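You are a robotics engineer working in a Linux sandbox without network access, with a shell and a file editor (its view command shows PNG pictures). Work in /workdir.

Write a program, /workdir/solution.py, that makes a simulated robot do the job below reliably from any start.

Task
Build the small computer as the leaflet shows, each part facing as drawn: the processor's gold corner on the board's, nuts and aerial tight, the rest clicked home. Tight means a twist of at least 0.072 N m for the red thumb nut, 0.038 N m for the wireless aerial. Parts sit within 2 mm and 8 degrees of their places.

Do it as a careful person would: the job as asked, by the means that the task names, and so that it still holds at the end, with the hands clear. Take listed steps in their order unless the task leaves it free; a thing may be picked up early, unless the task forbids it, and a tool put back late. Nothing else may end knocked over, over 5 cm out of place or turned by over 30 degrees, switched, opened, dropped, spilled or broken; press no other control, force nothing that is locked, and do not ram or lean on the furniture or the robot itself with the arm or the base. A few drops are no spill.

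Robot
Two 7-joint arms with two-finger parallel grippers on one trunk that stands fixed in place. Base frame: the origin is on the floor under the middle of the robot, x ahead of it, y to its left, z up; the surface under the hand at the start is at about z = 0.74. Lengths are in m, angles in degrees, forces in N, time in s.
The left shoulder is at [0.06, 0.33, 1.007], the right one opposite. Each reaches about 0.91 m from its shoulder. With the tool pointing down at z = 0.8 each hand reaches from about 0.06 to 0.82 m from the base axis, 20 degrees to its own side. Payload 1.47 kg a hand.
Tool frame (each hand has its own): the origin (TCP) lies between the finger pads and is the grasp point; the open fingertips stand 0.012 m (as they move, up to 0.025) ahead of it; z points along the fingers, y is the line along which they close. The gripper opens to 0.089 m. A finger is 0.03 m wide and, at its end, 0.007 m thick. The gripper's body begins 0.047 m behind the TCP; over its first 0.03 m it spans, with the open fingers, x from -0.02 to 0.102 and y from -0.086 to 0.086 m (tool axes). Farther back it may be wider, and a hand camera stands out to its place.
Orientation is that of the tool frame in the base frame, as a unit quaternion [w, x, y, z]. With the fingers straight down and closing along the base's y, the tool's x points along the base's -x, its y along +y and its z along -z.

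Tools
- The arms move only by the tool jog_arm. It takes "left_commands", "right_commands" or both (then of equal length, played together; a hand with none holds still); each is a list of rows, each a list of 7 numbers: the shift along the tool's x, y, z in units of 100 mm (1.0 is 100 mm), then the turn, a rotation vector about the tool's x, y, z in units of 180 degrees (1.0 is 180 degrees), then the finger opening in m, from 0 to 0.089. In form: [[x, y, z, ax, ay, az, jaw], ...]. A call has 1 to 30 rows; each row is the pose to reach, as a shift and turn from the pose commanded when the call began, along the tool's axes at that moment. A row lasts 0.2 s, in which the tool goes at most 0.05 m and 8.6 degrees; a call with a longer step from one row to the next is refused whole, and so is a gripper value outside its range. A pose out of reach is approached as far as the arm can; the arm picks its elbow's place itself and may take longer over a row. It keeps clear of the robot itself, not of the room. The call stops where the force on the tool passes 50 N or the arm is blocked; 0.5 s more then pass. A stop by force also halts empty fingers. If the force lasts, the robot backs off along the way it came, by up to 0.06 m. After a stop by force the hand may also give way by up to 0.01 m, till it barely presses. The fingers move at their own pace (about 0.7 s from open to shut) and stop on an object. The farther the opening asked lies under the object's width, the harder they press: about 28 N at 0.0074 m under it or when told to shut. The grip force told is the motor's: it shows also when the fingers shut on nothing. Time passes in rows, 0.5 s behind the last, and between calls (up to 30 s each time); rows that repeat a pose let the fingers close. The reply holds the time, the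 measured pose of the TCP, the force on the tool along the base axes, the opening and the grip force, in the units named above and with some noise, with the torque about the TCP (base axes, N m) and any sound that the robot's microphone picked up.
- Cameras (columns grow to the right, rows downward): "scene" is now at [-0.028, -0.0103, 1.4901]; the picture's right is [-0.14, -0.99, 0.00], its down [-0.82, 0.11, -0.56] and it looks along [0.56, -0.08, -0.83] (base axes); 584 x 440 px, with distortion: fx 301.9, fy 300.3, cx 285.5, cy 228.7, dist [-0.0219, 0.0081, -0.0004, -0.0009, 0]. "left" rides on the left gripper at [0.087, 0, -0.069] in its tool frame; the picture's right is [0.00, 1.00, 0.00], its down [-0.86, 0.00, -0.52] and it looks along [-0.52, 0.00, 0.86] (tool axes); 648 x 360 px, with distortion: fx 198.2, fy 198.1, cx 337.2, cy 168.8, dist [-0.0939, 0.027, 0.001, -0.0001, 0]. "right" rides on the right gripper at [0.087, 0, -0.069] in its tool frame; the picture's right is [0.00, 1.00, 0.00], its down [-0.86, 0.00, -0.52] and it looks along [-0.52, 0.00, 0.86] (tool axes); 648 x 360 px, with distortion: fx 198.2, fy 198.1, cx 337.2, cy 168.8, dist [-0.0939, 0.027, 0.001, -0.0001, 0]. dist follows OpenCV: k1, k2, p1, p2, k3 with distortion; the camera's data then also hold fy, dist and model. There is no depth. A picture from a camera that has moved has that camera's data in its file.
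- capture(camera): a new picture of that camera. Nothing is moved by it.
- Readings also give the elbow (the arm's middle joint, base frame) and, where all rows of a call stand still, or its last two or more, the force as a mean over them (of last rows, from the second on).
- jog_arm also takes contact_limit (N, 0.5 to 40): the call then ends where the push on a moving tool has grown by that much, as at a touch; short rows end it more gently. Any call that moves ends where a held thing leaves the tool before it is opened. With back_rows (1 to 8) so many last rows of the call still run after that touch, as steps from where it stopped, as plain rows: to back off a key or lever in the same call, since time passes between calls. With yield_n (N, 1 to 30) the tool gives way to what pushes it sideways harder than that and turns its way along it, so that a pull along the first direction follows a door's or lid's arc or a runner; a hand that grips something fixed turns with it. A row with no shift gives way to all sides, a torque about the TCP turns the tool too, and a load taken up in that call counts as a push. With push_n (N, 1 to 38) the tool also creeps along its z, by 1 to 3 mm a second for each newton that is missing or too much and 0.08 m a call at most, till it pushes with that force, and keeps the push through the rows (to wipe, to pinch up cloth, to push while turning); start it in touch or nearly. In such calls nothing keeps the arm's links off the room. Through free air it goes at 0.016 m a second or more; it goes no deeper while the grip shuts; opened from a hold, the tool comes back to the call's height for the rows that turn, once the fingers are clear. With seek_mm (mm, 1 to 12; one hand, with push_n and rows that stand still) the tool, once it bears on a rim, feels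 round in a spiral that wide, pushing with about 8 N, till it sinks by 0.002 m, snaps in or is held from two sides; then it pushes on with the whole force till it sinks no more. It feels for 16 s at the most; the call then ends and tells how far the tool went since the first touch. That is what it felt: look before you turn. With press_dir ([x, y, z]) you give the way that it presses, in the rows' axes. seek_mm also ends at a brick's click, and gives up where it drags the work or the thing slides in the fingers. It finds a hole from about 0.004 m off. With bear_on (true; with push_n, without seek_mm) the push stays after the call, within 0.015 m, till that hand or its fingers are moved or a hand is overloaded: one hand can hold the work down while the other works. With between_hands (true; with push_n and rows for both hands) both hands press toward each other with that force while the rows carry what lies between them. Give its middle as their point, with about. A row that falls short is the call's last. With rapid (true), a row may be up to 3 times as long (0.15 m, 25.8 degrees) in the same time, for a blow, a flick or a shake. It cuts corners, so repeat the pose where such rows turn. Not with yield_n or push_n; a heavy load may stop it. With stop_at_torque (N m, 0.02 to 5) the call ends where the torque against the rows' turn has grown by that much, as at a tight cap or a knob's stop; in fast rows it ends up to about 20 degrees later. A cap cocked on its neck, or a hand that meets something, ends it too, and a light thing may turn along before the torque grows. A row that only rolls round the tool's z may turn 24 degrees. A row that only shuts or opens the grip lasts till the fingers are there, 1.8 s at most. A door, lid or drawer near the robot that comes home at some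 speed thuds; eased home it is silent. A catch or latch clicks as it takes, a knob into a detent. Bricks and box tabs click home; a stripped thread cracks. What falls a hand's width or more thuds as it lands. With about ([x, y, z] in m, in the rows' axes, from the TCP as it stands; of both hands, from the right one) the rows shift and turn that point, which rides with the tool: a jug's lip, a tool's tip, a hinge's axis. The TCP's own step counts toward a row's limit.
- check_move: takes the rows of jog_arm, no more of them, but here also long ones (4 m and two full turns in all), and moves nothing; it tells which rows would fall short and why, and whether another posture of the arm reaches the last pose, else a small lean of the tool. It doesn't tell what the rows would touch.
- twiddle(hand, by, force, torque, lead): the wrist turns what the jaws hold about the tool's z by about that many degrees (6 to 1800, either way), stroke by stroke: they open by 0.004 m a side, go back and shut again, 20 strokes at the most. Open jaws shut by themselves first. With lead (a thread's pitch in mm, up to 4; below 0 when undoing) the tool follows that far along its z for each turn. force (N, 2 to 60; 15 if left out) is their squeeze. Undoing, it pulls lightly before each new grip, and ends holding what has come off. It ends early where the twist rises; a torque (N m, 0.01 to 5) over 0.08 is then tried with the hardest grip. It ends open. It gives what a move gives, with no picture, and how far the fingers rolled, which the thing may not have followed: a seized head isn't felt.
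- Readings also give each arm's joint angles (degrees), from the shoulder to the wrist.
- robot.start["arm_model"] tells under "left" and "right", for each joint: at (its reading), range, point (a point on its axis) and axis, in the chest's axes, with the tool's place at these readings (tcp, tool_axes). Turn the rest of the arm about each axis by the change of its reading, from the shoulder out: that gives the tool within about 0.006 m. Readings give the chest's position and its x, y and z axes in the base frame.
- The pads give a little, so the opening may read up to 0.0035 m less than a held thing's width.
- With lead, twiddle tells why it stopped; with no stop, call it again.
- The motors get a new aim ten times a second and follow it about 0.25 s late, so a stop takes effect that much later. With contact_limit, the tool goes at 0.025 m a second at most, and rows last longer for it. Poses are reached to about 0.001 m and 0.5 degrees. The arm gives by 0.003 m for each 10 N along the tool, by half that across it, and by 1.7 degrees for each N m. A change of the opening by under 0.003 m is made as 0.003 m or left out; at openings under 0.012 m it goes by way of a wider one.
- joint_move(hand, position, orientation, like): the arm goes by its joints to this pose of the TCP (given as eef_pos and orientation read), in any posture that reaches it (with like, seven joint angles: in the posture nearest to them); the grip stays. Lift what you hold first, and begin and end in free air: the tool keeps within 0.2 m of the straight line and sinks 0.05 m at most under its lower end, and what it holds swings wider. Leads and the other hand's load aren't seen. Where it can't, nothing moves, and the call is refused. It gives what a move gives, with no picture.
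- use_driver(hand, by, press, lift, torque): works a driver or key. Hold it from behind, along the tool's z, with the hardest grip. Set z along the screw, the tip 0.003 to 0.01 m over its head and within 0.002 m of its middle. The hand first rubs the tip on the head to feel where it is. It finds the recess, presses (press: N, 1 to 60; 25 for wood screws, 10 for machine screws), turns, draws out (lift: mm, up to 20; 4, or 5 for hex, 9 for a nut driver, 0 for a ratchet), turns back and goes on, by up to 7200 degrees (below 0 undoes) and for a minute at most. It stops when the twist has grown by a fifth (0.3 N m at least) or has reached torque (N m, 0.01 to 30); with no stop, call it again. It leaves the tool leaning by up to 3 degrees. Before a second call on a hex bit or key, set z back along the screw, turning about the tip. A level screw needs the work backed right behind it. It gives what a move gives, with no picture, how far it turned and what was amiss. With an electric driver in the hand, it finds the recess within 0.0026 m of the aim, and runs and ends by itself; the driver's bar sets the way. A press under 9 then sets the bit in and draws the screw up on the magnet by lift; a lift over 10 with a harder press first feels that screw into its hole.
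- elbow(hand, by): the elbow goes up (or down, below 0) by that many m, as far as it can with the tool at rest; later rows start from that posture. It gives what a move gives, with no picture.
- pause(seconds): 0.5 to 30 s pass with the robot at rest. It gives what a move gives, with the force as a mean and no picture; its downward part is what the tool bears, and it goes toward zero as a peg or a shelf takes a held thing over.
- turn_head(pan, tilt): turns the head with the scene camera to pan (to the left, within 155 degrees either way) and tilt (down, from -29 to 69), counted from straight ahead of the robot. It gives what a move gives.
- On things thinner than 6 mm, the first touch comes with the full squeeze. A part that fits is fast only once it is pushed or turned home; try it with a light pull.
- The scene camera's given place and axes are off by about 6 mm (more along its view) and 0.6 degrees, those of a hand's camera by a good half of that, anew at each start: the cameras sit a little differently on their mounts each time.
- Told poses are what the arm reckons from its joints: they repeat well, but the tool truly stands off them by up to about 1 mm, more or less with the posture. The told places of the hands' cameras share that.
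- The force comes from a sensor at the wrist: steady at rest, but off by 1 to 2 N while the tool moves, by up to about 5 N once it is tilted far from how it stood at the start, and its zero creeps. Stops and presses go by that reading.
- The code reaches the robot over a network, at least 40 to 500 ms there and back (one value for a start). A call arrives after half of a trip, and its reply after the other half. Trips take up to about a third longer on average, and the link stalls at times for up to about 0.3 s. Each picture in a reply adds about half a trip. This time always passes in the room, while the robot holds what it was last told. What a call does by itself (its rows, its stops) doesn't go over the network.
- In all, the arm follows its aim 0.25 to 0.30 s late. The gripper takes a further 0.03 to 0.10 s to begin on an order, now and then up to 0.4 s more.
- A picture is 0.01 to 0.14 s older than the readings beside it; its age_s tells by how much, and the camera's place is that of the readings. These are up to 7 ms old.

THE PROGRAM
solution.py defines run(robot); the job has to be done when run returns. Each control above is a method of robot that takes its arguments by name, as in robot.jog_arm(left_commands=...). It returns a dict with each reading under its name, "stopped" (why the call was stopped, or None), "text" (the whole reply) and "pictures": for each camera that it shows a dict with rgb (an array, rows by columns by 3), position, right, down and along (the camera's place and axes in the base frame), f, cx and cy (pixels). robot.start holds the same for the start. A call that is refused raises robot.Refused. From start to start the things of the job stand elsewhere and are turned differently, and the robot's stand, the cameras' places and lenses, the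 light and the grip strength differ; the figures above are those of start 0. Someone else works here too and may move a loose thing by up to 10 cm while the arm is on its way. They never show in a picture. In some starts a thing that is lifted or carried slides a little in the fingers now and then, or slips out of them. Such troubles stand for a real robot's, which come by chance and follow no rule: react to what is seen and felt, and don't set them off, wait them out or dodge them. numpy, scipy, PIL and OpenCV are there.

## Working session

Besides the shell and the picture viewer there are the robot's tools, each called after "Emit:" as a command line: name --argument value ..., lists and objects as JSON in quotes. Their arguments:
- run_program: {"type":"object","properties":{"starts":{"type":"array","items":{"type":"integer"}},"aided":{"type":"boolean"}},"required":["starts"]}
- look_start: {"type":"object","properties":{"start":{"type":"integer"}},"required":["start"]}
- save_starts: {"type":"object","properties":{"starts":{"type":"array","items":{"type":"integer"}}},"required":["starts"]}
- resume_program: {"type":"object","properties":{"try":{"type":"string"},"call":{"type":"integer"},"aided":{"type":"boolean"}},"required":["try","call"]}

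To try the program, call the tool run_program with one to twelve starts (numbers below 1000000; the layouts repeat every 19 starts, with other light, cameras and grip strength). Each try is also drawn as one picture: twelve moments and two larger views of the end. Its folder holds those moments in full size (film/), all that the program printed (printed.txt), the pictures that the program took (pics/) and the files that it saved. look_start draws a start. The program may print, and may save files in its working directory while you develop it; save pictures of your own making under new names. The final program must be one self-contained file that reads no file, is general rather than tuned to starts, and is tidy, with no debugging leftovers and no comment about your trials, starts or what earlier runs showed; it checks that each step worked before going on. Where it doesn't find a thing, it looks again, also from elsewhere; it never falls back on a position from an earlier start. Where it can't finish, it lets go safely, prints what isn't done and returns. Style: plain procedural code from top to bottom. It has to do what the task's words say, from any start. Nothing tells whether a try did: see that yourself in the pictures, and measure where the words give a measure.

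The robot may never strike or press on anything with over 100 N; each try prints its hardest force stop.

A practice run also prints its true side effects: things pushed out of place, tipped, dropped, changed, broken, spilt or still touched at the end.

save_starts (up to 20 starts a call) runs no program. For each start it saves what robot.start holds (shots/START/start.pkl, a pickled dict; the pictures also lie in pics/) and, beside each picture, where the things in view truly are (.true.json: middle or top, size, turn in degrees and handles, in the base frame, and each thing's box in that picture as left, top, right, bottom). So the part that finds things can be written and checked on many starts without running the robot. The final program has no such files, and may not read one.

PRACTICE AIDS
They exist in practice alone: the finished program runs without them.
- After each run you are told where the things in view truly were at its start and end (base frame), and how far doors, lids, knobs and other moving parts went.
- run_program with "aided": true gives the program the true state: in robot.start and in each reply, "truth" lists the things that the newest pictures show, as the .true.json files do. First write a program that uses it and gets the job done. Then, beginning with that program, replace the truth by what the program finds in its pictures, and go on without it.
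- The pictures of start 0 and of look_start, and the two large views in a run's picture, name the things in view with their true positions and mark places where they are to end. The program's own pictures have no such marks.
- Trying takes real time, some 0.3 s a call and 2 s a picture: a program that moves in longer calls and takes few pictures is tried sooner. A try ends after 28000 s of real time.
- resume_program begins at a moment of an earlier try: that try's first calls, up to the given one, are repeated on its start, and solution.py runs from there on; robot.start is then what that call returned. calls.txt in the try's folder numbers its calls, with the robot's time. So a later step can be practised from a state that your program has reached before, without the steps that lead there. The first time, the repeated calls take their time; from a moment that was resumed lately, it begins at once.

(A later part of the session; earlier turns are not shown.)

```bash
cd /workdir && wc -l src/*.py && cat src/a_geometry.py src/b_models.py
```

```text
  183 src/a_geometry.py
  125 src/b_models.py
  222 src/c_fit.py
  254 src/d_find.py
  156 src/e_motion.py
  343 src/f_world.py
  398 src/g_pick.py
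  271 src/h_job.py
 1952 total
"""Builds the small computer of the leaflet with a two-armed robot.

Lengths are in mm and angles in degrees. A pose is a 4 x 4 matrix in the base frame.
"""
import contextlib
import functools
import itertools

import cv2
import numpy as np
from scipy.spatial.transform import Rotation

# ---------------------------------------------------------------- poses


def shift(x=0.0, y=0.0, z=0.0):
    pose = np.eye(4)
    pose[:3, 3] = x, y, z
    return pose


def turn(x=0.0, y=0.0, z=0.0):
    pose = np.eye(4)
    pose[:3, :3] = cv2.Rodrigues(np.radians([x, y, z]))[0]
    return pose


def from_six(six):
    return shift(*six[:3]) @ turn(*six[3:6])


def to_six(pose):
    return np.r_[pose[:3, 3], Rotation.from_matrix(pose[:3, :3]).as_rotvec(degrees=True)]


def inverse(pose):
    return np.linalg.inv(pose)


def apply(pose, points):
    return np.asarray(points, float) @ pose[:3, :3].T + pose[:3, 3]


def length(vectors):
    return np.linalg.norm(vectors, axis=-1)


def unit(vectors):
    return vectors / (length(vectors)[..., None] + 1e-12)


def square_to(vector, axis):
    """The direction of the part of a vector that is square to a unit axis."""
    return unit(vector - axis * np.dot(vector, axis))


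def tilt(pose):
    return np.degrees(np.arctan2(length(pose[:2, 2]), pose[2, 2]))


def heading(pose):
    return np.degrees(np.arctan2(pose[1, 0], pose[0, 0]))


def wrap(angle, period=360.0):
    return (angle + period / 2) % period - period / 2


def first(items):
    return items[0]


def at_height(pose, z):
    return shift(z=z - pose[2, 3]) @ pose


# ---------------------------------------------------------------- shapes: lists of convex solids


def prism(outline, low, high, material):
    """A convex solid over a counter-clockwise outline."""
    outline = np.array(outline, float)
    count = len(outline)
    foot, top = np.c_[outline, [low] * count], np.c_[outline, [high] * count]
    up = np.tile([0.0, 0.0, 1.0], (count, 1))
    sides = unit(np.cross(np.roll(foot, -1, 0) - foot, up))
    edges = np.vstack([np.stack([foot, np.roll(foot, -1, 0), sides, -up], 1),
                       np.stack([top, np.roll(top, -1, 0), sides, up], 1),
                       np.stack([foot, top, sides, np.roll(sides, 1, 0)], 1)])
    corners = np.vstack([foot, top])
    return {"edges": edges, "corners": corners, "material": material, "outlined": True,
            "middle": corners.mean(0), "radius": length(corners - corners.mean(0)).max(),
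            "normals": np.vstack([sides, up[0], -up[0]]), "limits": np.r_[(sides * foot).sum(1), high, -low]}


def box(x0, x1, y0, y1, z0, z1, material="black"):
    return prism([(x0, y0), (x1, y0), (x1, y1), (x0, y1)], z0, z1, material)


def block(x, y, half_x, half_y, z0, z1, material="black"):
    return box(x - half_x, x + half_x, y - half_y, y + half_y, z0, z1, material)


def rod(x, y, radius, z0, z1, material="black"):
    angles = np.radians(np.arange(0, 360, 18))
    return prism(np.c_[x + radius * np.cos(angles), y + radius * np.sin(angles)], z0, z1, material)


def plate(half_x, half_y, radius, z0, z1, material="black"):
    """A rectangle with rounded corners."""
    angles = np.radians([90 * quarter + part for quarter in range(4) for part in (0.1, 30, 60, 89.9)])
    ring = np.c_[np.cos(angles), np.sin(angles)]
    return prism(np.sign(ring) * [half_x - radius, half_y - radius] + radius * ring, z0, z1, material)


def faint(solid):
    """A solid whose outline doesn't show clearly in pictures."""
    return dict(solid, outlined=False)


def top_only(solid):
    """A solid whose outline shows clearly only along its top."""
    return dict(solid, edges=np.split(solid["edges"], 3)[1])


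def square(half):
    return [(-half, -half), (half, -half), (half, half), (-half, half)]


def corners_of(shape, pose=np.eye(4)):
    return apply(pose, np.vstack([solid["corners"] for solid in shape]))


def middle_of(shape, pose=np.eye(4)):
    corners = corners_of(shape)
    return apply(pose, (corners.min(0) + corners.max(0)) / 2)


def bottom_of(shape, pose):
    return corners_of(shape, pose)[:, 2].min()


def placed(shape, pose):
    """The shape's solids carried to a pose."""
    solids = []
    for solid in shape:
        normals, edges = solid["normals"] @ pose[:3, :3].T, solid["edges"] @ pose[:3, :3].T
        edges[:, :2] += pose[:3, 3]
        solids.append(dict(solid, edges=edges, normals=normals, limits=solid["limits"] + normals @ pose[:3, 3],
                           corners=apply(pose, solid["corners"]), middle=apply(pose, solid["middle"])))
    return solids


def separations(shape, other, pose):
    """For each pair of solids, how far the other's lies outside the best face of the shape's."""
    heights = np.vstack([solid["normals"] for solid in shape]) @ corners_of(other, pose).T
    heights -= np.concatenate([solid["limits"] for solid in shape])[:, None]
    heights = np.minimum.reduceat(heights, np.cumsum([0] + [len(solid["corners"]) for solid in other[:-1]]), 1)
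    return np.maximum.reduceat(heights, np.cumsum([0] + [len(solid["limits"]) for solid in shape[:-1]]), 0)


def clearance(shape, pose, others):
    """The smallest gap between a shape and other shapes at their poses; below zero where they overlap."""
    return min([np.maximum(separations(shape, other, inverse(pose) @ at),
                           separations(other, shape, inverse(at) @ pose).T).min() for other, at in others], default=99)


def tip_depth(opening):
    """How far the fingertips stand ahead of the TCP; they swing on 55 mm links."""
    return np.sqrt(55.0 ** 2 - (opening / 2 - 9.0) ** 2) - 30.3


@functools.lru_cache(maxsize=64)
def gripper_shape(opening):
    tip, half = tip_depth(opening), opening / 2
    solids = [box(-22, 22, -45, 45, -80, -45), box(-38, 38, -52, 52, -220, -80)]
    for side in (-1, 1):
        solids += [block(0, side * (half + 3.7), 15, 3.7, tip - 40, tip),
                   block(0, side * (half + 7), 8.5, 7, tip - 40, tip - 10.5),
                   block(0, side * (half + 10), 17, 10, tip - 60, tip - 36),
                   block(0, side * (half + 16), 12, 12, tip - 70, tip - 42),
                   block(0, side * (half + 26), 10, 16, -100, tip - 56)]
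    return solids


# ---------------------------------------------------------------- the kit

TABLE = 740.0
STUDS = [(x - 20, y) for x, y in square(77)]
PORTS = [(-37.7, -23, 27), (-18.8, -1.4, 29), (2.8, 21.1, 15), (26.2, 39.8, 27)]

# All parts have the frame's axes when they are fitted: x toward the drive's dock, y away from the red stripe.
SHAPES = {
    "frame": [top_only(plate(124.7, 99.6, 8, -5, 0, "white")), box(-85, 45, -96.5, -91.5, 0, 0.2, "red"),
              block(102, -40, 7.9, 39.4, 0, 23), rod(104, 70, 5.5, 0, 12, "gold"), rod(104, 70, 3, 12, 17.5, "gold"),
              *[rod(x, y, 2, 0, 20.5, "metal") for x, y in STUDS]],
    "leaflet": placed([box(-207, 207, 0, 310, -3, 0, "white")], turn(x=61)),
    "holder": [plate(114.8, 84.8, 6, -3, 0), faint(block(98, -20, 7.8, 39.4, 0, 23)),
               faint(block(-65, -64, 37, 3.6, 0, 8)), faint(block(-65, -18, 37, 3.6, 0, 8)),
               faint(block(-85, 48, 8, 28, 0, 8)), faint(block(33, 6, 3.6, 32, 0, 8))],
    "stand": [block(0, 0, 60, 60, -26.6, -23.6), *[block(x, 0, 5, 60, -23.6, -1.6) for x in (-55, 55)]],
    "pedestal": [block(0, 0, 25, 25, -14, -11.5), block(0, 0, 13, 13, -11.5, 0)],
    "spacer": [rod(0, 0, 6.55, 0, 14)],
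    "board": [block(0, 0, 85, 85, -1.6, 0, "blue"), *[rod(x, y, 5.1, 0, 0.1, "gold") for x, y in square(77)],
              block(0, 14, 16.6, 16.6, 3.8, 4, "gold"), *[faint(block(x, y + 14, 5.5, 5.5, 0, 3.7)) for x, y in square(17)],
              prism([(-34.2, -20.1), (-18.8, -20.1), (-34.2, -4.6)], 0, 0.1, "gold"),
              block(0, -40, 36.7, 3.6, 0, 7), block(0, -64, 36.7, 3.6, 0, 7),
              block(-64, 0, 3.6, 30.9, 0, 10, "white"), block(64, 0, 7.2, 27.5, 0, 12.2, "white"),
              *[rod(x, 14, 3.8, 0, 11.5, "white") for x in (-35, 35)],
              *[faint(rod(x, 14, 1.9, 11.5, 20, "white")) for x in (-35, 35)],
              *[block(12.08 * k, 50.8, 3.6, 3.6, 0, 5, "metal") for k in range(-2, 3)],
              *[faint(box(x0, x1, 63, 85, 0, top - 0.2, "metal")) for x0, x1, top in PORTS],
              *[box(x0, x1, 63, 85, top - 0.2, top, "white") for x0, x1, top in PORTS]],
    "nut": [rod(0, 0, 8.05, 3, 13, "red"), rod(0, 0, 5, 0, 3, "red"),
            rod(0, 0, 2.1, 13, 13.1, "hole"), rod(0, 0, 2.1, -0.1, 0, "hole")],
    "processor": [block(0, 0, 18.8, 18.8, 0, 1.4, "green"), faint(block(0, 0, 15.3, 15.3, 1.4, 4.1, "white")),
                  block(0, 0, 15.3, 15.3, 4.1, 4.2, "white"),
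                  prism([(-15.3, -15.3), (-3.5, -15.3), (-15.3, -3.5)], 4.2, 4.3, "gold")],
    "heat sink": [block(0, 0, 26.6, 27, 0, 29.3, "any"), block(0, 0, 26.6, 27, 29.3, 29.5, "metal"),
                  *[block(x, 0, 7.5, 7, 3.5, 5, "white") for x in (-34.5, 34.5)],
                  *[block(x, 0, 2.3, 2.3, 5, 5.1, "hole") for x in (-35, 35)],
                  *[block(x, y, 3.7, 3.7, 29.5, 29.7) for x, y in square(20)],
                  *[faint(rod(x, y, 1.7, 29.7, 34.5)) for x, y in square(20)]],
    "fan": [plate(25, 25, 4.9, 0, 14.6), faint(rod(0, 0, 17, 14.6, 14.65, "blue")), rod(0, 0, 6, 14.65, 14.7, "white"),
            faint(rod(0, 0, 17, -0.05, 0, "blue")), faint(block(0, 0, 17, 2, -0.1, 0)), faint(block(0, 0, 2, 17, -0.1, 0))],
    "memory": [block(0, 0, 34, 0.7, 3.5, 30, "green"), block(0, 0, 34, 0.7, 0, 3.5, "gold"),
               *[faint(block(x, 0, 5.5, 1.9, 11, 25)) for x in (-23.4, -7.8, 7.8, 23.4)],
               box(-29, 5.1, -2.1, -1.9, 12.6, 23.8, "white")],
    "graphics card": [box(-0.8, 0.8, -50, 55.6, 8, 62.2, "red"), faint(box(-0.8, 0.8, -28, 28, 3.8, 8, "red")),
                      box(-0.8, 0.8, -28, -18, 0, 3.8, "gold"), box(-0.8, 0.8, -14, 28, 0, 3.8, "gold"),
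                      box(0.8, 12, -35.9, 29.8, 16.9, 56.8), box(-4.7, 13.8, 55.6, 56.6, 12.1, 70.4, "metal"),
                      box(0.8, 7.4, 44.3, 55.6, 26.3, 41.8, "metal")],
    "power module": [block(0, 0, 4.2, 24.9, 0, 13, "white"), box(-3.6, -1.9, -23, 23, 13, 40, "gold"),
                     faint(box(-1.9, 5.5, -19, 19, 14, 37))],
    "aerial": [rod(0, 0, 6.1, 0, 22), faint(rod(0, 0, 5.6, 22, 36)), rod(0, 0, 4.5, 36, 65), rod(0, 0, 3.9, 65, 100)],
    "drive": [block(0, 0, 3.3, 34.9, 0, 100), box(3.3, 3.5, -28.5, 28.5, 50.3, 59.5, "green"),
              faint(box(3.3, 3.5, -20, 20, 64, 86, "metal"))],
}

LYING_FACE_UP = turn(y=-90)
LYING_FACE_DOWN = turn(y=90)

# How each thing rests on the table, and the step and range of the turns in which to look for it.
RESTS = {"frame": ([shift(z=12)], 6, 360), "board": ([shift(z=26.6)], 6, 360), "holder": ([shift(z=3)], 6, 360),
         "leaflet": ([shift(z=3) @ turn(z=-135)], 3, 90), "spacer": ([shift()], 360, 360), "nut": ([shift()], 360, 360),
         "processor": ([shift(z=14)], 15, 360), "heat sink": ([shift()], 10, 180), "fan": ([shift()], 10, 90),
         "graphics card": ([shift(35, 0, 4) @ LYING_FACE_UP, shift(-35, 0, 13) @ LYING_FACE_DOWN], 10, 360)}

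IN_HOLDER = {"memory 1": shift(-65, -64, 3), "memory 2": shift(-65, -18, 3), "power module": shift(-85, 48, 1),
             "aerial": shift(-30, 60, 3), "drive": shift(98, -20, 1)}

# Where a thing looks otherwise from afar than its shape tells: the leaflet's foot and the filled holder.
LOOKS = {"leaflet": [box(-207, 207, 0, 24, 0, 3, "white"), box(-225, 225, 24, 50, 20, 30, "white")],
         "holder": SHAPES["holder"] + [block(-65, -64, 34, 5, 0, 23, "green"), block(-65, -18, 34, 5, 0, 23, "green"),
                                       block(-87, 48, 4, 23, 0, 25, "gold")]}

# The grips with which parts are fitted: where the fingertips are in the part, the yaws, the width and how shaky it is.
ANY_YAW = range(0, 180, 15)
GRIPS = {"spacer": [((0, 0, 2.5), ANY_YAW, 13, 0)],
         "nut": [((0, 0, 3), ANY_YAW, 16, 0)],
         "board": [((0, -52, 0.8), [0], 31.2, 0), ((0, -52, 0.8), [90], 73.4, 0)],
         "processor": [((0, 0, -1.5), [0, 90], 37.6, 0), ((0, 0, 1.5), [0, 90], 30.6, 4)],
         "heat sink": [((0, 0, 10), [0], 54, 0), ((0, 0, 15), [90], 54, 0)],
         "fan": [((0, 0, 2.5), [0, 90], 50, 0), ((0, 0, 7), [0, 90], 50, 3)],
         "memory": [((0, 0, 15.5), [0], 3.8, 0)],
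         "graphics card": [((5.6, 0, 38), [90], 12.8, 0)],
         "power module": [((0.7, 0, 17), [90], 8.6, 0)],
         "aerial": [((0, 0, 48), ANY_YAW, 9, 0)],
         "drive": [((0, 0, 66), [90], 7, 0)]}
ROUND = ("spacer", "nut", "aerial")
STURDY = ("spacer", "nut", "board", "processor", "heat sink", "fan")

# Where else a part can be pinched: a point, the axis along which the fingers close and the width.
PINCHES = {"spacer": [((0, 0, 7), 1, 13), ((0, 0, 7), 2, 14)],
           "nut": [((0, 0, 8), 1, 16), ((0, 0, 6.5), 2, 13)],
           "board": [],
           "processor": [((0, 0, 0.7), axis, 37.6) for axis in (0, 1)] + [((0, 0, 2.1), 2, 4.2)],
           "heat sink": [((0, 0, 15), 1, 54), ((0, 0, 22), 0, 53.2), ((0, 0, 14.7), 2, 29.5)],
           "fan": [((0, 0, 7.3), axis, 50) for axis in (0, 1)]
           + [((x, y, 7.3), 2, 14.6) for x, y in [(17, 0), (0, 17), (-17, 0), (0, -17)]],
           "memory": [((0, 0, 15), 0, 68)]
           + [((x, 0, z), axis, width) for x in (-23.4, 0, 23.4) for z, axis, width in [(15, 2, 30), (18, 1, 3.8)]],
           "graphics card": [((6.4, -3, 36.9), 1, 65.7), ((6.4, -3, 36.9), 2, 40), ((6.4, -29, 36.9), 2, 40),
                             ((6.4, 23, 36.9), 2, 40), ((0, -44, 35.1), 2, 54.2), ((0, -24, 31.1), 2, 62.2),
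                             ((0, 22, 31.1), 2, 62.2), ((5.6, -27, 36.9), 0, 12.8), ((5.6, -3, 25), 0, 12.8)],
           "power module": [((0, 0, 6.5), 1, 49.8), ((-2.7, 0, 30), 1, 46), ((-2.7, 0, 20), 2, 40), ((0, 0, 6.5), 0, 8.4)],
           "aerial": [((0, 0, 16), 1, 12.2), ((0, 0, 53), 1, 9), ((0, 0, 82), 1, 7.8)],
           "drive": [((0, 0, z), 1, 69.8) for z in (20, 45, 80)] + [((0, y, 25), 0, 7) for y in (-20, 20)]}

# Where a fingertip presses each part home, and the twist in N m to which the screwed ones are tightened.
TOPS = {"heat sink": (0, 0, 29.5), "fan": (0, 0, 14.6), "memory": (0, 0, 30),
        "graphics card": (0, 0, 62.2), "power module": (-2.7, 0, 40), "drive": (0, 0, 100)}
TWISTS = {"nut": 0.12, "aerial": 0.09}

# The leaflet's steps: each part, its seat in the frame, and how far over the seat it begins to enter.
BOARD_SEAT = shift(-20, 0, 15.6)
STEPS = [*[("spacer", shift(x, y), 20.7) for x, y in STUDS],
         ("board", BOARD_SEAT, 6.7),
         *[("nut", shift(x, y, 15.6), 5.1) for x, y in STUDS],
         ("processor", BOARD_SEAT @ shift(0, 14, 3.8), 4.5),
         ("heat sink", BOARD_SEAT @ shift(0, 14, 8.8), 7.7),
         ("fan", BOARD_SEAT @ shift(0, 14, 38.8), 5),
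         ("memory", BOARD_SEAT @ shift(0, -40, 2.4), 5),
         ("memory", BOARD_SEAT @ shift(0, -64, 2.4), 5),
         ("graphics card", BOARD_SEAT @ shift(-64, 0, 2.4), 8),
         ("power module", BOARD_SEAT @ shift(64, 0, 2.4), 10.6),
         ("aerial", shift(104, 70, 13.4), 5),
         ("drive", shift(102, -40, 3), 20)]
```

```bash
cd /workdir && cat src/e_motion.py src/f_world.py
```

```text
# ---------------------------------------------------------------- moving the arms

DOWN = turn(y=180)
WIDE_OPEN = 89.0
EASY_POSTURE = [-35, -37, 0, 134, 0, 83, -35]
GIVE = np.array([0.15, 0.15, 0.3])
MOUNT = shift(87, 0, -69) @ turn(y=-31.17) @ turn(z=90)
UPPER_ARM, FOREARM, WRIST_OFFSET, WRIST_BEHIND = 298, 351, 76, 247


def new_hand(robot, name):
    side = 1 if name == "left" else -1
    hand = {"robot": robot, "name": name, "side": side, "shoulder": np.array([60, 330 * side, 1007]), "clicks": 0,
            "opening": WIDE_OPEN, "holds": None, "camera": {"mount": MOUNT, "error": np.eye(4), "gains": np.ones(3)}}
    note_readings(hand, robot.start)
    return hand


def note_readings(hand, reply):
    name = hand["name"]
    hand["pose"] = shift(*(1000 * np.array(reply[name + "_eef_pos"])))
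    hand["pose"][:3, :3] = Rotation.from_quat(np.roll(reply[name + "_orientation"], -1)).as_matrix()
    hand["width"], hand["joints"] = 1000 * reply[name + "_width"], reply[name + "_joint angles"]
    hand["force"] = np.array(reply[name + "_force"]) @ hand["pose"][:3, :3]
    hand["torque"] = np.array(reply[name + "_wrist_torque"]) @ hand["pose"][:3, :3]
    hand["aim"] = hand["pose"] @ shift(*(-GIVE * hand["force"]))
    hand["clicks"] += any(sound in str(reply.get("heard")) for sound in ("snap", "click"))
    hand["reply"] = reply  # DEV


def pointing(position, yaw, lean=(0.0, 0.0)):
    """The tool pointing down, turned about the vertical and then leant about a level axis."""
    return shift(*position) @ turn(*lean) @ turn(z=yaw) @ DOWN


def arm_at(hand, pose):
    """How far the wrist is from the shoulder and how far it's rolled, at a tool pose with the elbow up."""
    back, elbow = apply(pose, [0, 0, -WRIST_BEHIND]) - hand["shoulder"], np.array([0, 0, UPPER_ARM])
    for _ in range(2):
        offset = square_to(elbow - back, pose[:3, 2])
        wrist = back + WRIST_OFFSET * offset
        stretch = length(wrist)
        along = np.clip((stretch ** 2 + UPPER_ARM ** 2 - FOREARM ** 2) / (2 * stretch), -UPPER_ARM, UPPER_ARM)
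        elbow = along * wrist / stretch + np.sqrt(UPPER_ARM ** 2 - along ** 2) * square_to([0, 0, 1], wrist / stretch)
    return stretch, np.degrees(np.arctan2(-offset @ pose[:3, 1], -offset @ pose[:3, 0]))


def easiest_yaw(hand, position):
    """The yaw at which the wrist of a hand that points down is in the middle of its range."""
    x, y = position[:2] - hand["shoulder"][:2]
    return np.degrees(np.arctan2(y, x)) + 180 * hand["side"]


def wrist_angles(hand, pose):
    """The yaw, within the wrist's range, and the lean of a tool pose."""
    lean = unit(np.cross([0, 0, -1], pose[:3, 2])) * (180 - tilt(pose))
    near = easiest_yaw(hand, apply(pose, [0, 0, -WRIST_BEHIND])) + arm_at(hand, pose)[1]
    return np.r_[near + wrap(heading(turn(*-lean) @ pose @ DOWN) - near), lean[:2]]


def line_to(hand, start, goal, step):
    """Poses for one row each along a straight line, slower at both ends."""
    begin, end = (np.r_[pose[:3, 3], wrist_angles(hand, pose)] for pose in (start, goal))
    way = end - begin
    count = int(np.ceil(max(length(way[:3]) / step, length(way[3:]) / 7.5, 0.1)))
    shares = [1.0] if count < 2 else np.r_[np.arange(0.5, count), count] / count
    line = [pointing(at[:3], at[3], at[4:]) for at in begin + np.outer(shares, way)]
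    return [at for before, pose in zip([start, *line], line) for at in halved_if_long(before, pose)]


def halved_if_long(start, goal):
    way = to_six(inverse(start) @ goal)
    return [start @ from_six(way / 2), goal] if length(way[3:]) > 8 else [goal]


def rows_for(hand, path):
    """Tool poses as the argument of a call. Rows count from the pose last aimed at, and turn on past half a turn."""
    steps = np.array([to_six(inverse(hand["aim"]) @ pose) / np.repeat([100, 180], 3) for pose in path])
    for before, step in zip(steps, steps[1:]):
        if length(step[3:] - before[3:]) > 1:
            step[3:] -= 2 * unit(step[3:])
    return {hand["name"] + "_commands": [[*step, hand["opening"] / 1000] for step in steps.tolist()]}


def reaches(hand, *goals):
    """Whether the arm, going through the goals from where it is, can reach the last."""
    path = []
    for start, goal in zip((hand["aim"], *goals), goals):
        line = line_to(hand, start, goal, 45)
        path += line[::-1 - len(line) * len(goals) // 28][::-1]
    try:
        reply = hand["robot"].check_move(**rows_for(hand, path))
    except hand["robot"].Refused:
        return False
    log("check", reply["text"]) if "every row" not in reply["text"] else 0  # DEV
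    return f" {len(path)} (" not in reply.get(hand["name"] + " hand would fall short", "")


def play(hand, path, **options):
    """Runs tool poses as rows. Gives the reason why they were stopped, if any."""
    for row in range(0, len(path), 22):
        part, before = path[row:row + 22], hand["pose"]
        reply = hand["robot"].jog_arm(**rows_for(hand, part), **options)
        note_readings(hand, reply)
        log_move(hand, part[-1], options, reply)  # DEV
        miss = to_six(inverse(hand["aim"]) @ part[-1])
        faith = 0.7 if length(to_six(inverse(before) @ hand["pose"])) > 2 else 1
        hand["aim"] = hand["aim"] @ from_six(faith * miss * (abs(miss) < np.repeat([1.5, 0.8], 3)))
        if reply["stopped"] or (length(miss) > 4 and not options):
            return reply["stopped"] or "fell short"
    return ""


def move(hand, *goals, step=45.0, rest=0, **options):
    """Moves through the goals in straight lines and stays for a number of rows. Tells whether nothing stopped it."""
    path = []
    for start, goal in zip((hand["aim"], *goals), goals):
        path += line_to(hand, start, goal, step)
    stopped = play(hand, path + path[-1:] * rest, **options)
    if "left the tool" in stopped:
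        set_opening(hand, hand["opening"])
        if not hand["holds"] or is_gripping(hand):
            return move(hand, *goals, step=step, rest=rest, **options)
    return not stopped


def set_opening(hand, opening):
    hand["opening"] = float(np.clip(opening, 0, WIDE_OPEN))
    play(hand, [hand["aim"]] * 2)


def is_gripping(hand):
    return hand["width"] > hand["opening"] + 0.9


def push(hand, force):
    """Pushes along the tool for a second."""
    play(hand, [hand["aim"] @ shift(*(GIVE * hand["force"])[:2])] * 5, push_n=force)


def relax(hand):
    """Gives way till the tool hardly presses on anything."""
    for _ in range(3):
        if length(hand["force"]) > 4:
            move(hand, hand["pose"], step=5, rest=1)


def take_view(hand):
    picture = hand["robot"].capture(camera=hand["name"])["pictures"][hand["name"]]
    log_view(hand, picture)  # DEV
    told = shift(*(1000 * np.array(picture["position"])))
    told[:3, :3] = Rotation.from_matrix(np.c_[picture["right"], picture["down"], picture["along"]]).as_matrix()
    return make_view({"picture": picture, "told": told, "reading": hand["pose"], "opening": hand["width"]},
                     hand["camera"])


# ---------------------------------------------------------------- going about among the things on the table

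CAMERA_AND_WRIST = [box(20, 110, -17, 17, -130, -56), box(-60, 60, -60, 60, -310, -160)]


def kind_of(name):
    return name.rstrip(" 1234")


def shape_of(name):
    return SHAPES[kind_of(name)]


def things_but(job, *names):
    """The shapes and poses of all known things but the named ones."""
    return [(shape_of(name), pose) for name, pose in job["poses"].items() if name not in names]


def things_round(job, name, pose, distance=130):
    """The other things that lie near a part at a pose."""
    return [thing for thing in things_but(job, name) if clearance(shape_of(name)[:1], pose, [thing]) < distance]


def forget(job, name):
    job["last seen"][name] = middle_of(shape_of(name), job["poses"].pop(name))
    job["rides on"].pop(name, None)


def other_hand(job, hand):
    return job["hands"][hand is job["hands"][0]]


def hand_shape(hand, opening):
    """The gripper with its camera and what it holds, in the tool's frame."""
    if hand["holds"]:
        return gripper_shape(hand["width"]) + CAMERA_AND_WRIST + placed(shape_of(hand["holds"]), hand["load"])
    return gripper_shape(opening) + gripper_shape(hand["width"]) + CAMERA_AND_WRIST


def still_holds(job, hand):
    """Notes where the hand's load is, or where it was lost."""
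    name = hand["holds"]
    if name:
        job["poses"][name] = hand["pose"] @ hand["load"]
        if not is_gripping(hand):
            log("LOST", name)  # DEV
            hand["holds"] = None
            forget(job, name)
    return hand["holds"] is not None


def crossing(job, hand, goal, opening):
    """The poses over the hand and over the goal between which it can cross, as low as the things on the way allow."""
    shape, others = hand_shape(hand, opening), things_but(job, hand["holds"], other_hand(job, hand)["holds"])
    way = [hand["aim"], *line_to(hand, hand["aim"], goal, 25)]
    height = TABLE
    if length(to_six(inverse(at_height(way[0], 0)) @ at_height(goal, 0))) > 4:
        height += 50 + max(pose[2, 3] - bottom_of(shape, pose) for pose in way)
        for pose in way:
            while height < TABLE + 400 and clearance(shape, at_height(pose, height), others) < 25:
                height += 10
    return [at_height(pose, max(height, pose[2, 3])) for pose in (way[0], goal)]


def travel(job, hand, goal, opening=WIDE_OPEN):
    """Goes up, across and down to the goal; an empty hand opens on the way. Tells whether it got there."""
    start, end = crossing(job, hand, goal, opening)
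    arrived = start[2, 3] < hand["aim"][2, 3] + 1 or move(hand, start)
    if not hand["holds"]:
        hand["opening"] = min(opening, WIDE_OPEN)
    arrived = arrived and move(hand, end, step=25 if hand["holds"] else 45, rest=1)
    if length((hand["pose"] - end)[:2, 3]) < 30 and end[2, 3] > goal[2, 3] and (is_gripping(hand) or not hand["holds"]):
        arrived = move(hand, goal, step=15, rest=1, contact_limit=8)
    still_holds(job, hand)
    return arrived


def twisted(hand):
    """Whether the upper arm or the forearm has rolled far from its easy posture."""
    return abs(hand["joints"][2]) > 40 or abs(hand["joints"][4]) > 220 - tilt(hand["pose"])


def park(job, hand):
    """Takes the hand out of the way and untwists its arm."""
    goal = pointing([300, 500 * hand["side"], TABLE + 320], 180 * hand["side"])
    if length((hand["pose"] - goal)[:3, 3]) > 20:
        travel(job, hand, goal)
    if twisted(hand) and hand["pose"][2, 3] > TABLE + 280:
        orientation = np.roll(Rotation.from_matrix(goal[:3, :3]).as_quat(), 1)
        with contextlib.suppress(hand["robot"].Refused):
            note_readings(hand, hand["robot"].joint_move(hand=hand["name"], position=(goal[:3, 3] / 1000).tolist(),
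                                                         orientation=orientation.tolist(), like=EASY_POSTURE))
        log("untwisted", hand["joints"])  # DEV


def make_ready(job, hand):
    park(job, other_hand(job, hand))
    if twisted(hand) and not hand["holds"]:
        park(job, hand)


def survey(job, hand, offset):
    """Views that look nearly straight down on the hand's half of the table."""
    make_ready(job, hand)
    views = []
    for x, y in [(330, 360), (560, 360), (560, 100), (330, 100)]:
        place = [x + offset, hand["side"] * (y + 2 * offset), TABLE + 310]
        travel(job, hand, pointing(place, 90 * hand["side"]) @ turn(y=20))
        views.append(take_view(hand))
    return views


def views_round(job, place, height):
    """Views of a place from four sides, with the nearer tool at a height over the table, or higher where it's tight."""
    hand = job["hands"][int(place[1] < 0)]
    make_ready(job, hand)
    out = (place - hand["shoulder"])[:2]
    point = np.r_[hand["shoulder"][:2] + unit(out) * np.clip(length(out), 240, 640), TABLE + height]
    shape, others, views = hand_shape(hand, WIDE_OPEN), things_but(job), []
    yaws = easiest_yaw(hand, point) + np.array([-135, -45, 45, 135])
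    for yaw in yaws[::-1] if wrist_angles(hand, hand["pose"])[0] > yaws.mean() else yaws:
        tool = pointing(point, yaw)
        while clearance(shape, tool, others) < 30:
            tool = shift(z=10) @ tool
        travel(job, hand, tool)
        views.append(take_view(hand))
    return views


# ---------------------------------------------------------------- keeping track of the things

LOOSE = ["processor", "graphics card", "fan", "heat sink", *[f"{kind} {n}" for kind in ("nut", "spacer") for n in "1234"]]
PARTS = [*LOOSE, *IN_HOLDER, "board"]

# The merits from which a part counts as surely found, and as probably found.
SURE, PROBABLE = 2.2, 1.1


def resting_poses(kind):
    rests, step, span = RESTS[kind]
    return [shift(z=TABLE) @ turn(z=yaw) @ rest for rest in rests for yaw in range(0, span, step)]


def fit_loose(job, name, views, span):
    """Fits a thing that lies within a span of its noted pose to the views. Tells whether it is there."""
    kind, pose = kind_of(name), job["poses"][name]
    others, middle = things_round(job, name, pose), shift(*middle_of(SHAPES[kind], pose))
    shape = placed(SHAPES[kind], inverse(middle) @ pose)
    spins = kind in ROUND and not 10 < tilt(pose) < 170
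    turns = [0] if spins or span < 3 else range(-6, 7, 3)
    propped = kind == "graphics card" or (kind in ("heat sink", "fan") and clearance(SHAPES[kind], pose, others) < 1)
    rise, lean = (3, 4) if propped and name not in job["last seen"] else (0.4, 0.1)
    found = search(shape, [middle @ turn(z=yaw) for yaw in turns], views, lattice(1, span, span, 0), others)
    found, edges = refine(shape, found, views, [3, 3, rise, lean, lean, 0.01 if spins else 4], others, 1.5)
    colours = likeness(shape, found, views, others)
    log("fit", name, to_six(inverse(middle) @ found), "edges %.2f colours %.2f" % (edges, colours))  # DEV
    if edges + colours > 0.9:
        job["poses"][name] = found @ inverse(middle) @ pose
    return edges + colours > 0.9


def nearest_views(views, pose, count):
    return sorted(views, key=lambda view: length((view["pose"] - pose)[:2, 3]))[:count]


def find_fixtures(job, views):
    """Notes the table, the leaflet, the board on its stand and the holder with its parts."""
    chart = new_chart(views, 6)
    job["table"] = table_in(chart)
    for name in ("leaflet", "board", "holder"):
        pose, score = spot(chart, LOOKS.get(name, SHAPES[name]), resting_poses(name))[0]
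        if name not in job["poses"] and score > 0.5:
            job["poses"][name] = pose
            if name != "leaflet":
                fit_loose(job, name, nearest_views(views, pose, 4), 7)
            riders = {"leaflet": {}, "board": {"stand": np.eye(4)}, "holder": IN_HOLDER}[name]
            job["poses"].update({rider: job["poses"][name] @ place for rider, place in riders.items()})
            job["rides on"].update(dict.fromkeys(riders if name == "holder" else (), name))


def find_loose(job, views):
    """Notes those of the loose parts that aren't known and that the views show in their usual rest."""
    for kind, names in itertools.groupby([name for name in LOOSE if name not in job["poses"]], kind_of):
        candidates = spot(new_chart(views, 3, things_but(job, "holder")), SHAPES[kind], resting_poses(kind), 8)
        log("spot", kind, [(pose[:2, 3].round().tolist(), round(float(score), 2)) for pose, score in candidates])  # DEV
        for name in names:
            while name not in job["poses"] and candidates and candidates[0][1] > 0.45:
                job["poses"][name] = pose = candidates.pop(0)[0]
                if not fit_loose(job, name, nearest_views(views, pose, 3), 5):
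                    del job["poses"][name]
    if "processor" in job["poses"]:
        job["poses"].setdefault("pedestal", job["poses"]["processor"])


def calibrate(job, hand):
    """Learns how the hand's camera truly sits, from views all round the frame."""
    park(job, other_hand(job, hand))
    middle, views = job["poses"]["frame"][:3, 3], []
    for yaw, lean, height in [(-120, 0, 120), (-60, 25, 150), (0, 0, 100), (60, 25, 150), (120, 0, 75)]:
        yaw = easiest_yaw(hand, middle) + yaw * hand["side"]
        travel(job, hand, pointing(middle + [0, 0, height], yaw) @ turn(y=lean))
        views.append(take_view(hand))
    mount = MOUNT @ from_six(np.median([to_six(inverse(view["reading"] @ MOUNT) @ view["told"]) for view in views], 0))
    error, pose, edges = camera_error(SHAPES["frame"], job["poses"]["frame"], views)
    log("calibrated", hand["name"], to_six(error), to_six(pose), edges, mount[:3, 3])  # DEV
    if edges > 0.7:
        hand["camera"].update(error=error, mount=mount)
        job["poses"]["frame"] = pose
    return edges > 0.7


def take_stock(job, offset):
    """Looks over the table, calibrates both hand cameras and notes where things are. Tells whether that worked."""
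    surveys = [survey(job, hand, offset) for hand in job["hands"]]

    def best_views():
        return [make_view(view, hand["camera"]) for hand, views in zip(job["hands"], surveys) for view in views]
    for hand, views in zip(job["hands"], surveys):
        hand["camera"]["gains"] = hand["camera"]["gains"] * colour_balance(views)
    frame, score = spot(new_chart(best_views(), 6), SHAPES["frame"], resting_poses("frame"))[0]
    log("frame", to_six(frame), score)  # DEV
    job["poses"], job["rides on"] = {"frame": frame}, {}
    if score < 0.4 or not all(calibrate(job, hand) for hand in job["hands"][::-1]):
        return False
    find_fixtures(job, best_views())
    find_loose(job, best_views())
    return "board" in job["poses"] and "holder" in job["poses"]


def group_of(job, base):
    """The frame or the holder with the parts that ride on it."""
    return [base, *[name for name, under in job["rides on"].items() if under == base]]


def shape_of_group(job, names):
    back = inverse(job["poses"][names[0]])
    return [solid for name in names for solid in placed(shape_of(name), back @ job["poses"][name])]


def carry_group(job, base, motion):
    for name in group_of(job, base):
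        job["poses"][name] = motion @ job["poses"][name]


def fit_group(job, base, views):
    """Fits the frame or the holder, with what rides on it, to the views. Tells whether it is there."""
    names, pose = group_of(job, base), job["poses"][base]
    fitted = [name for name in names if base == "holder" or name in ("frame", "board")]
    shape = shape_of_group(job, fitted)
    others = [thing for thing in things_but(job, *fitted) if clearance(shape[:1], pose, [thing]) < 150]
    level = shift(*pose[:2, 3], TABLE) @ turn(z=heading(pose)) @ RESTS[base][0][0]
    found = search(shape, [level @ turn(z=yaw) for yaw in range(-4, 5, 2)], views, lattice(1, 10, 10, 0), others)
    found, edges = refine(shape, found, views, [3, 3, 0.6, 0.2, 0.2, 2], others, 1.5)
    log("group", base, to_six(inverse(level) @ found), "edges %.2f" % edges)  # DEV
    if edges > 0.5:
        carry_group(job, base, found @ inverse(pose))
    return edges > 0.5


def find_group_again(job, base):
    """Looks for the frame or the holder round its noted place. Tells whether it was found."""
    pose = job["poses"][base]
    views = views_round(job, pose[:3, 3], 200)
    if fit_group(job, base, views):
        return True
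    chart = new_chart(views, 6, middle=pose[:2, 3], span=(300, 300))
    motion = spot(chart, shape_of_group(job, group_of(job, base)), resting_poses(base))[0][0] @ inverse(pose)
    carry_group(job, base, motion)
    if fit_group(job, base, views):
        return True
    carry_group(job, base, inverse(motion))
    return False


def sightings(job, name, views, place, spans):
    """Where the views may show a part within each span round a place, as (merit, pose), best first."""
    rng, others, centring = job["chance"], things_but(job), shift(*-middle_of(shape_of(name)))
    known = [job["table"], *[dict(solid, material="any") if thing == "leaflet" else solid
                             for thing, pose in job["poses"].items() for solid in placed(shape_of(thing), pose)]]
    views, found = [with_evidence(view, known) for view in views], []
    for span in spans:
        spots = rng.uniform([-span, -span, 0], [span, span, 1], (100000 + span ** 2, 3))
        spots = np.c_[spots[:, :2] + place[:2], TABLE + 110 * spots[:, 2] ** 1.5]
        for _, pose in found if span > 100 else ():
            spots = spots[length(spots - middle_of(shape_of(name), pose)) > 40]
        merit, pose = hunt(placed(shape_of(name), centring), views, spots, others, rng)
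        log("sighted", name, span, "%.2f" % merit, pose[:3, 3], "tilt %.0f" % tilt(pose))  # DEV
        found.append((merit, pose @ centring))
        if merit > SURE:
            break
    return sorted(found, key=first, reverse=True)


def look_closely(job, name, place):
    """The best sighting of a part near a place, from views that keep clear of it however it stands."""
    height = 45 + (50 if name == "board" else np.ptp(corners_of(shape_of(name)), axis=0).max())
    for _ in range(2):
        merit, pose = sightings(job, name, views_round(job, place, height), place, (25, 50, 100))[0]
        if merit < PROBABLE or length((middle_of(shape_of(name), pose) - place)[:2]) < 30:
            break
        place = middle_of(shape_of(name), pose)
    return merit, pose


def places_to_look(job, name):
    """Where a part may be: where it was last seen, then what wide views show round there, then anywhere."""
    if name in job["last seen"]:
        place = job["last seen"][name]
        yield place
        for merit, pose in sightings(job, name, views_round(job, place, 200), place, (130, 250, 250)):
            if merit > PROBABLE:
                yield middle_of(shape_of(name), pose)
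    views = [view for hand in job["hands"] for view in survey(job, hand, job["chance"].uniform(-20, 30))]
    for merit, pose in sightings(job, name, views, job["table"]["middle"], (650, 650, 650)):
        if merit > PROBABLE:
            yield middle_of(shape_of(name), pose)


def settled(name, pose):
    """A sighted pose, with a spacer's ends swapped if need be, set level on the table where it nearly is."""
    shape = shape_of(name)
    middle = shift(*middle_of(shape))
    if kind_of(name) == "spacer" and tilt(pose) > 90:
        pose = pose @ middle @ turn(x=180) @ inverse(middle)
    if tilt(pose) < 3 and bottom_of(shape, pose) < TABLE + 1.5:
        pose = shift(*middle_of(shape, pose)) @ turn(z=heading(pose)) @ inverse(middle)
    gap = bottom_of(shape, pose) - TABLE
    return shift(z=-gap) @ pose if gap < 1.5 else pose


def look_again(job, name):
    """Looks for a part whose place isn't known. Tells whether it was found."""
    found = [(PROBABLE, None)]
    for place in places_to_look(job, name):
        found.append(look_closely(job, name, place))
        if found[-1][0] > SURE:
            break
    _, pose = max(found, key=first)
    if pose is not None:
        job["poses"][name], job["last seen"][name] = settled(name, pose), middle_of(shape_of(name), pose)
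    return pose is not None
```

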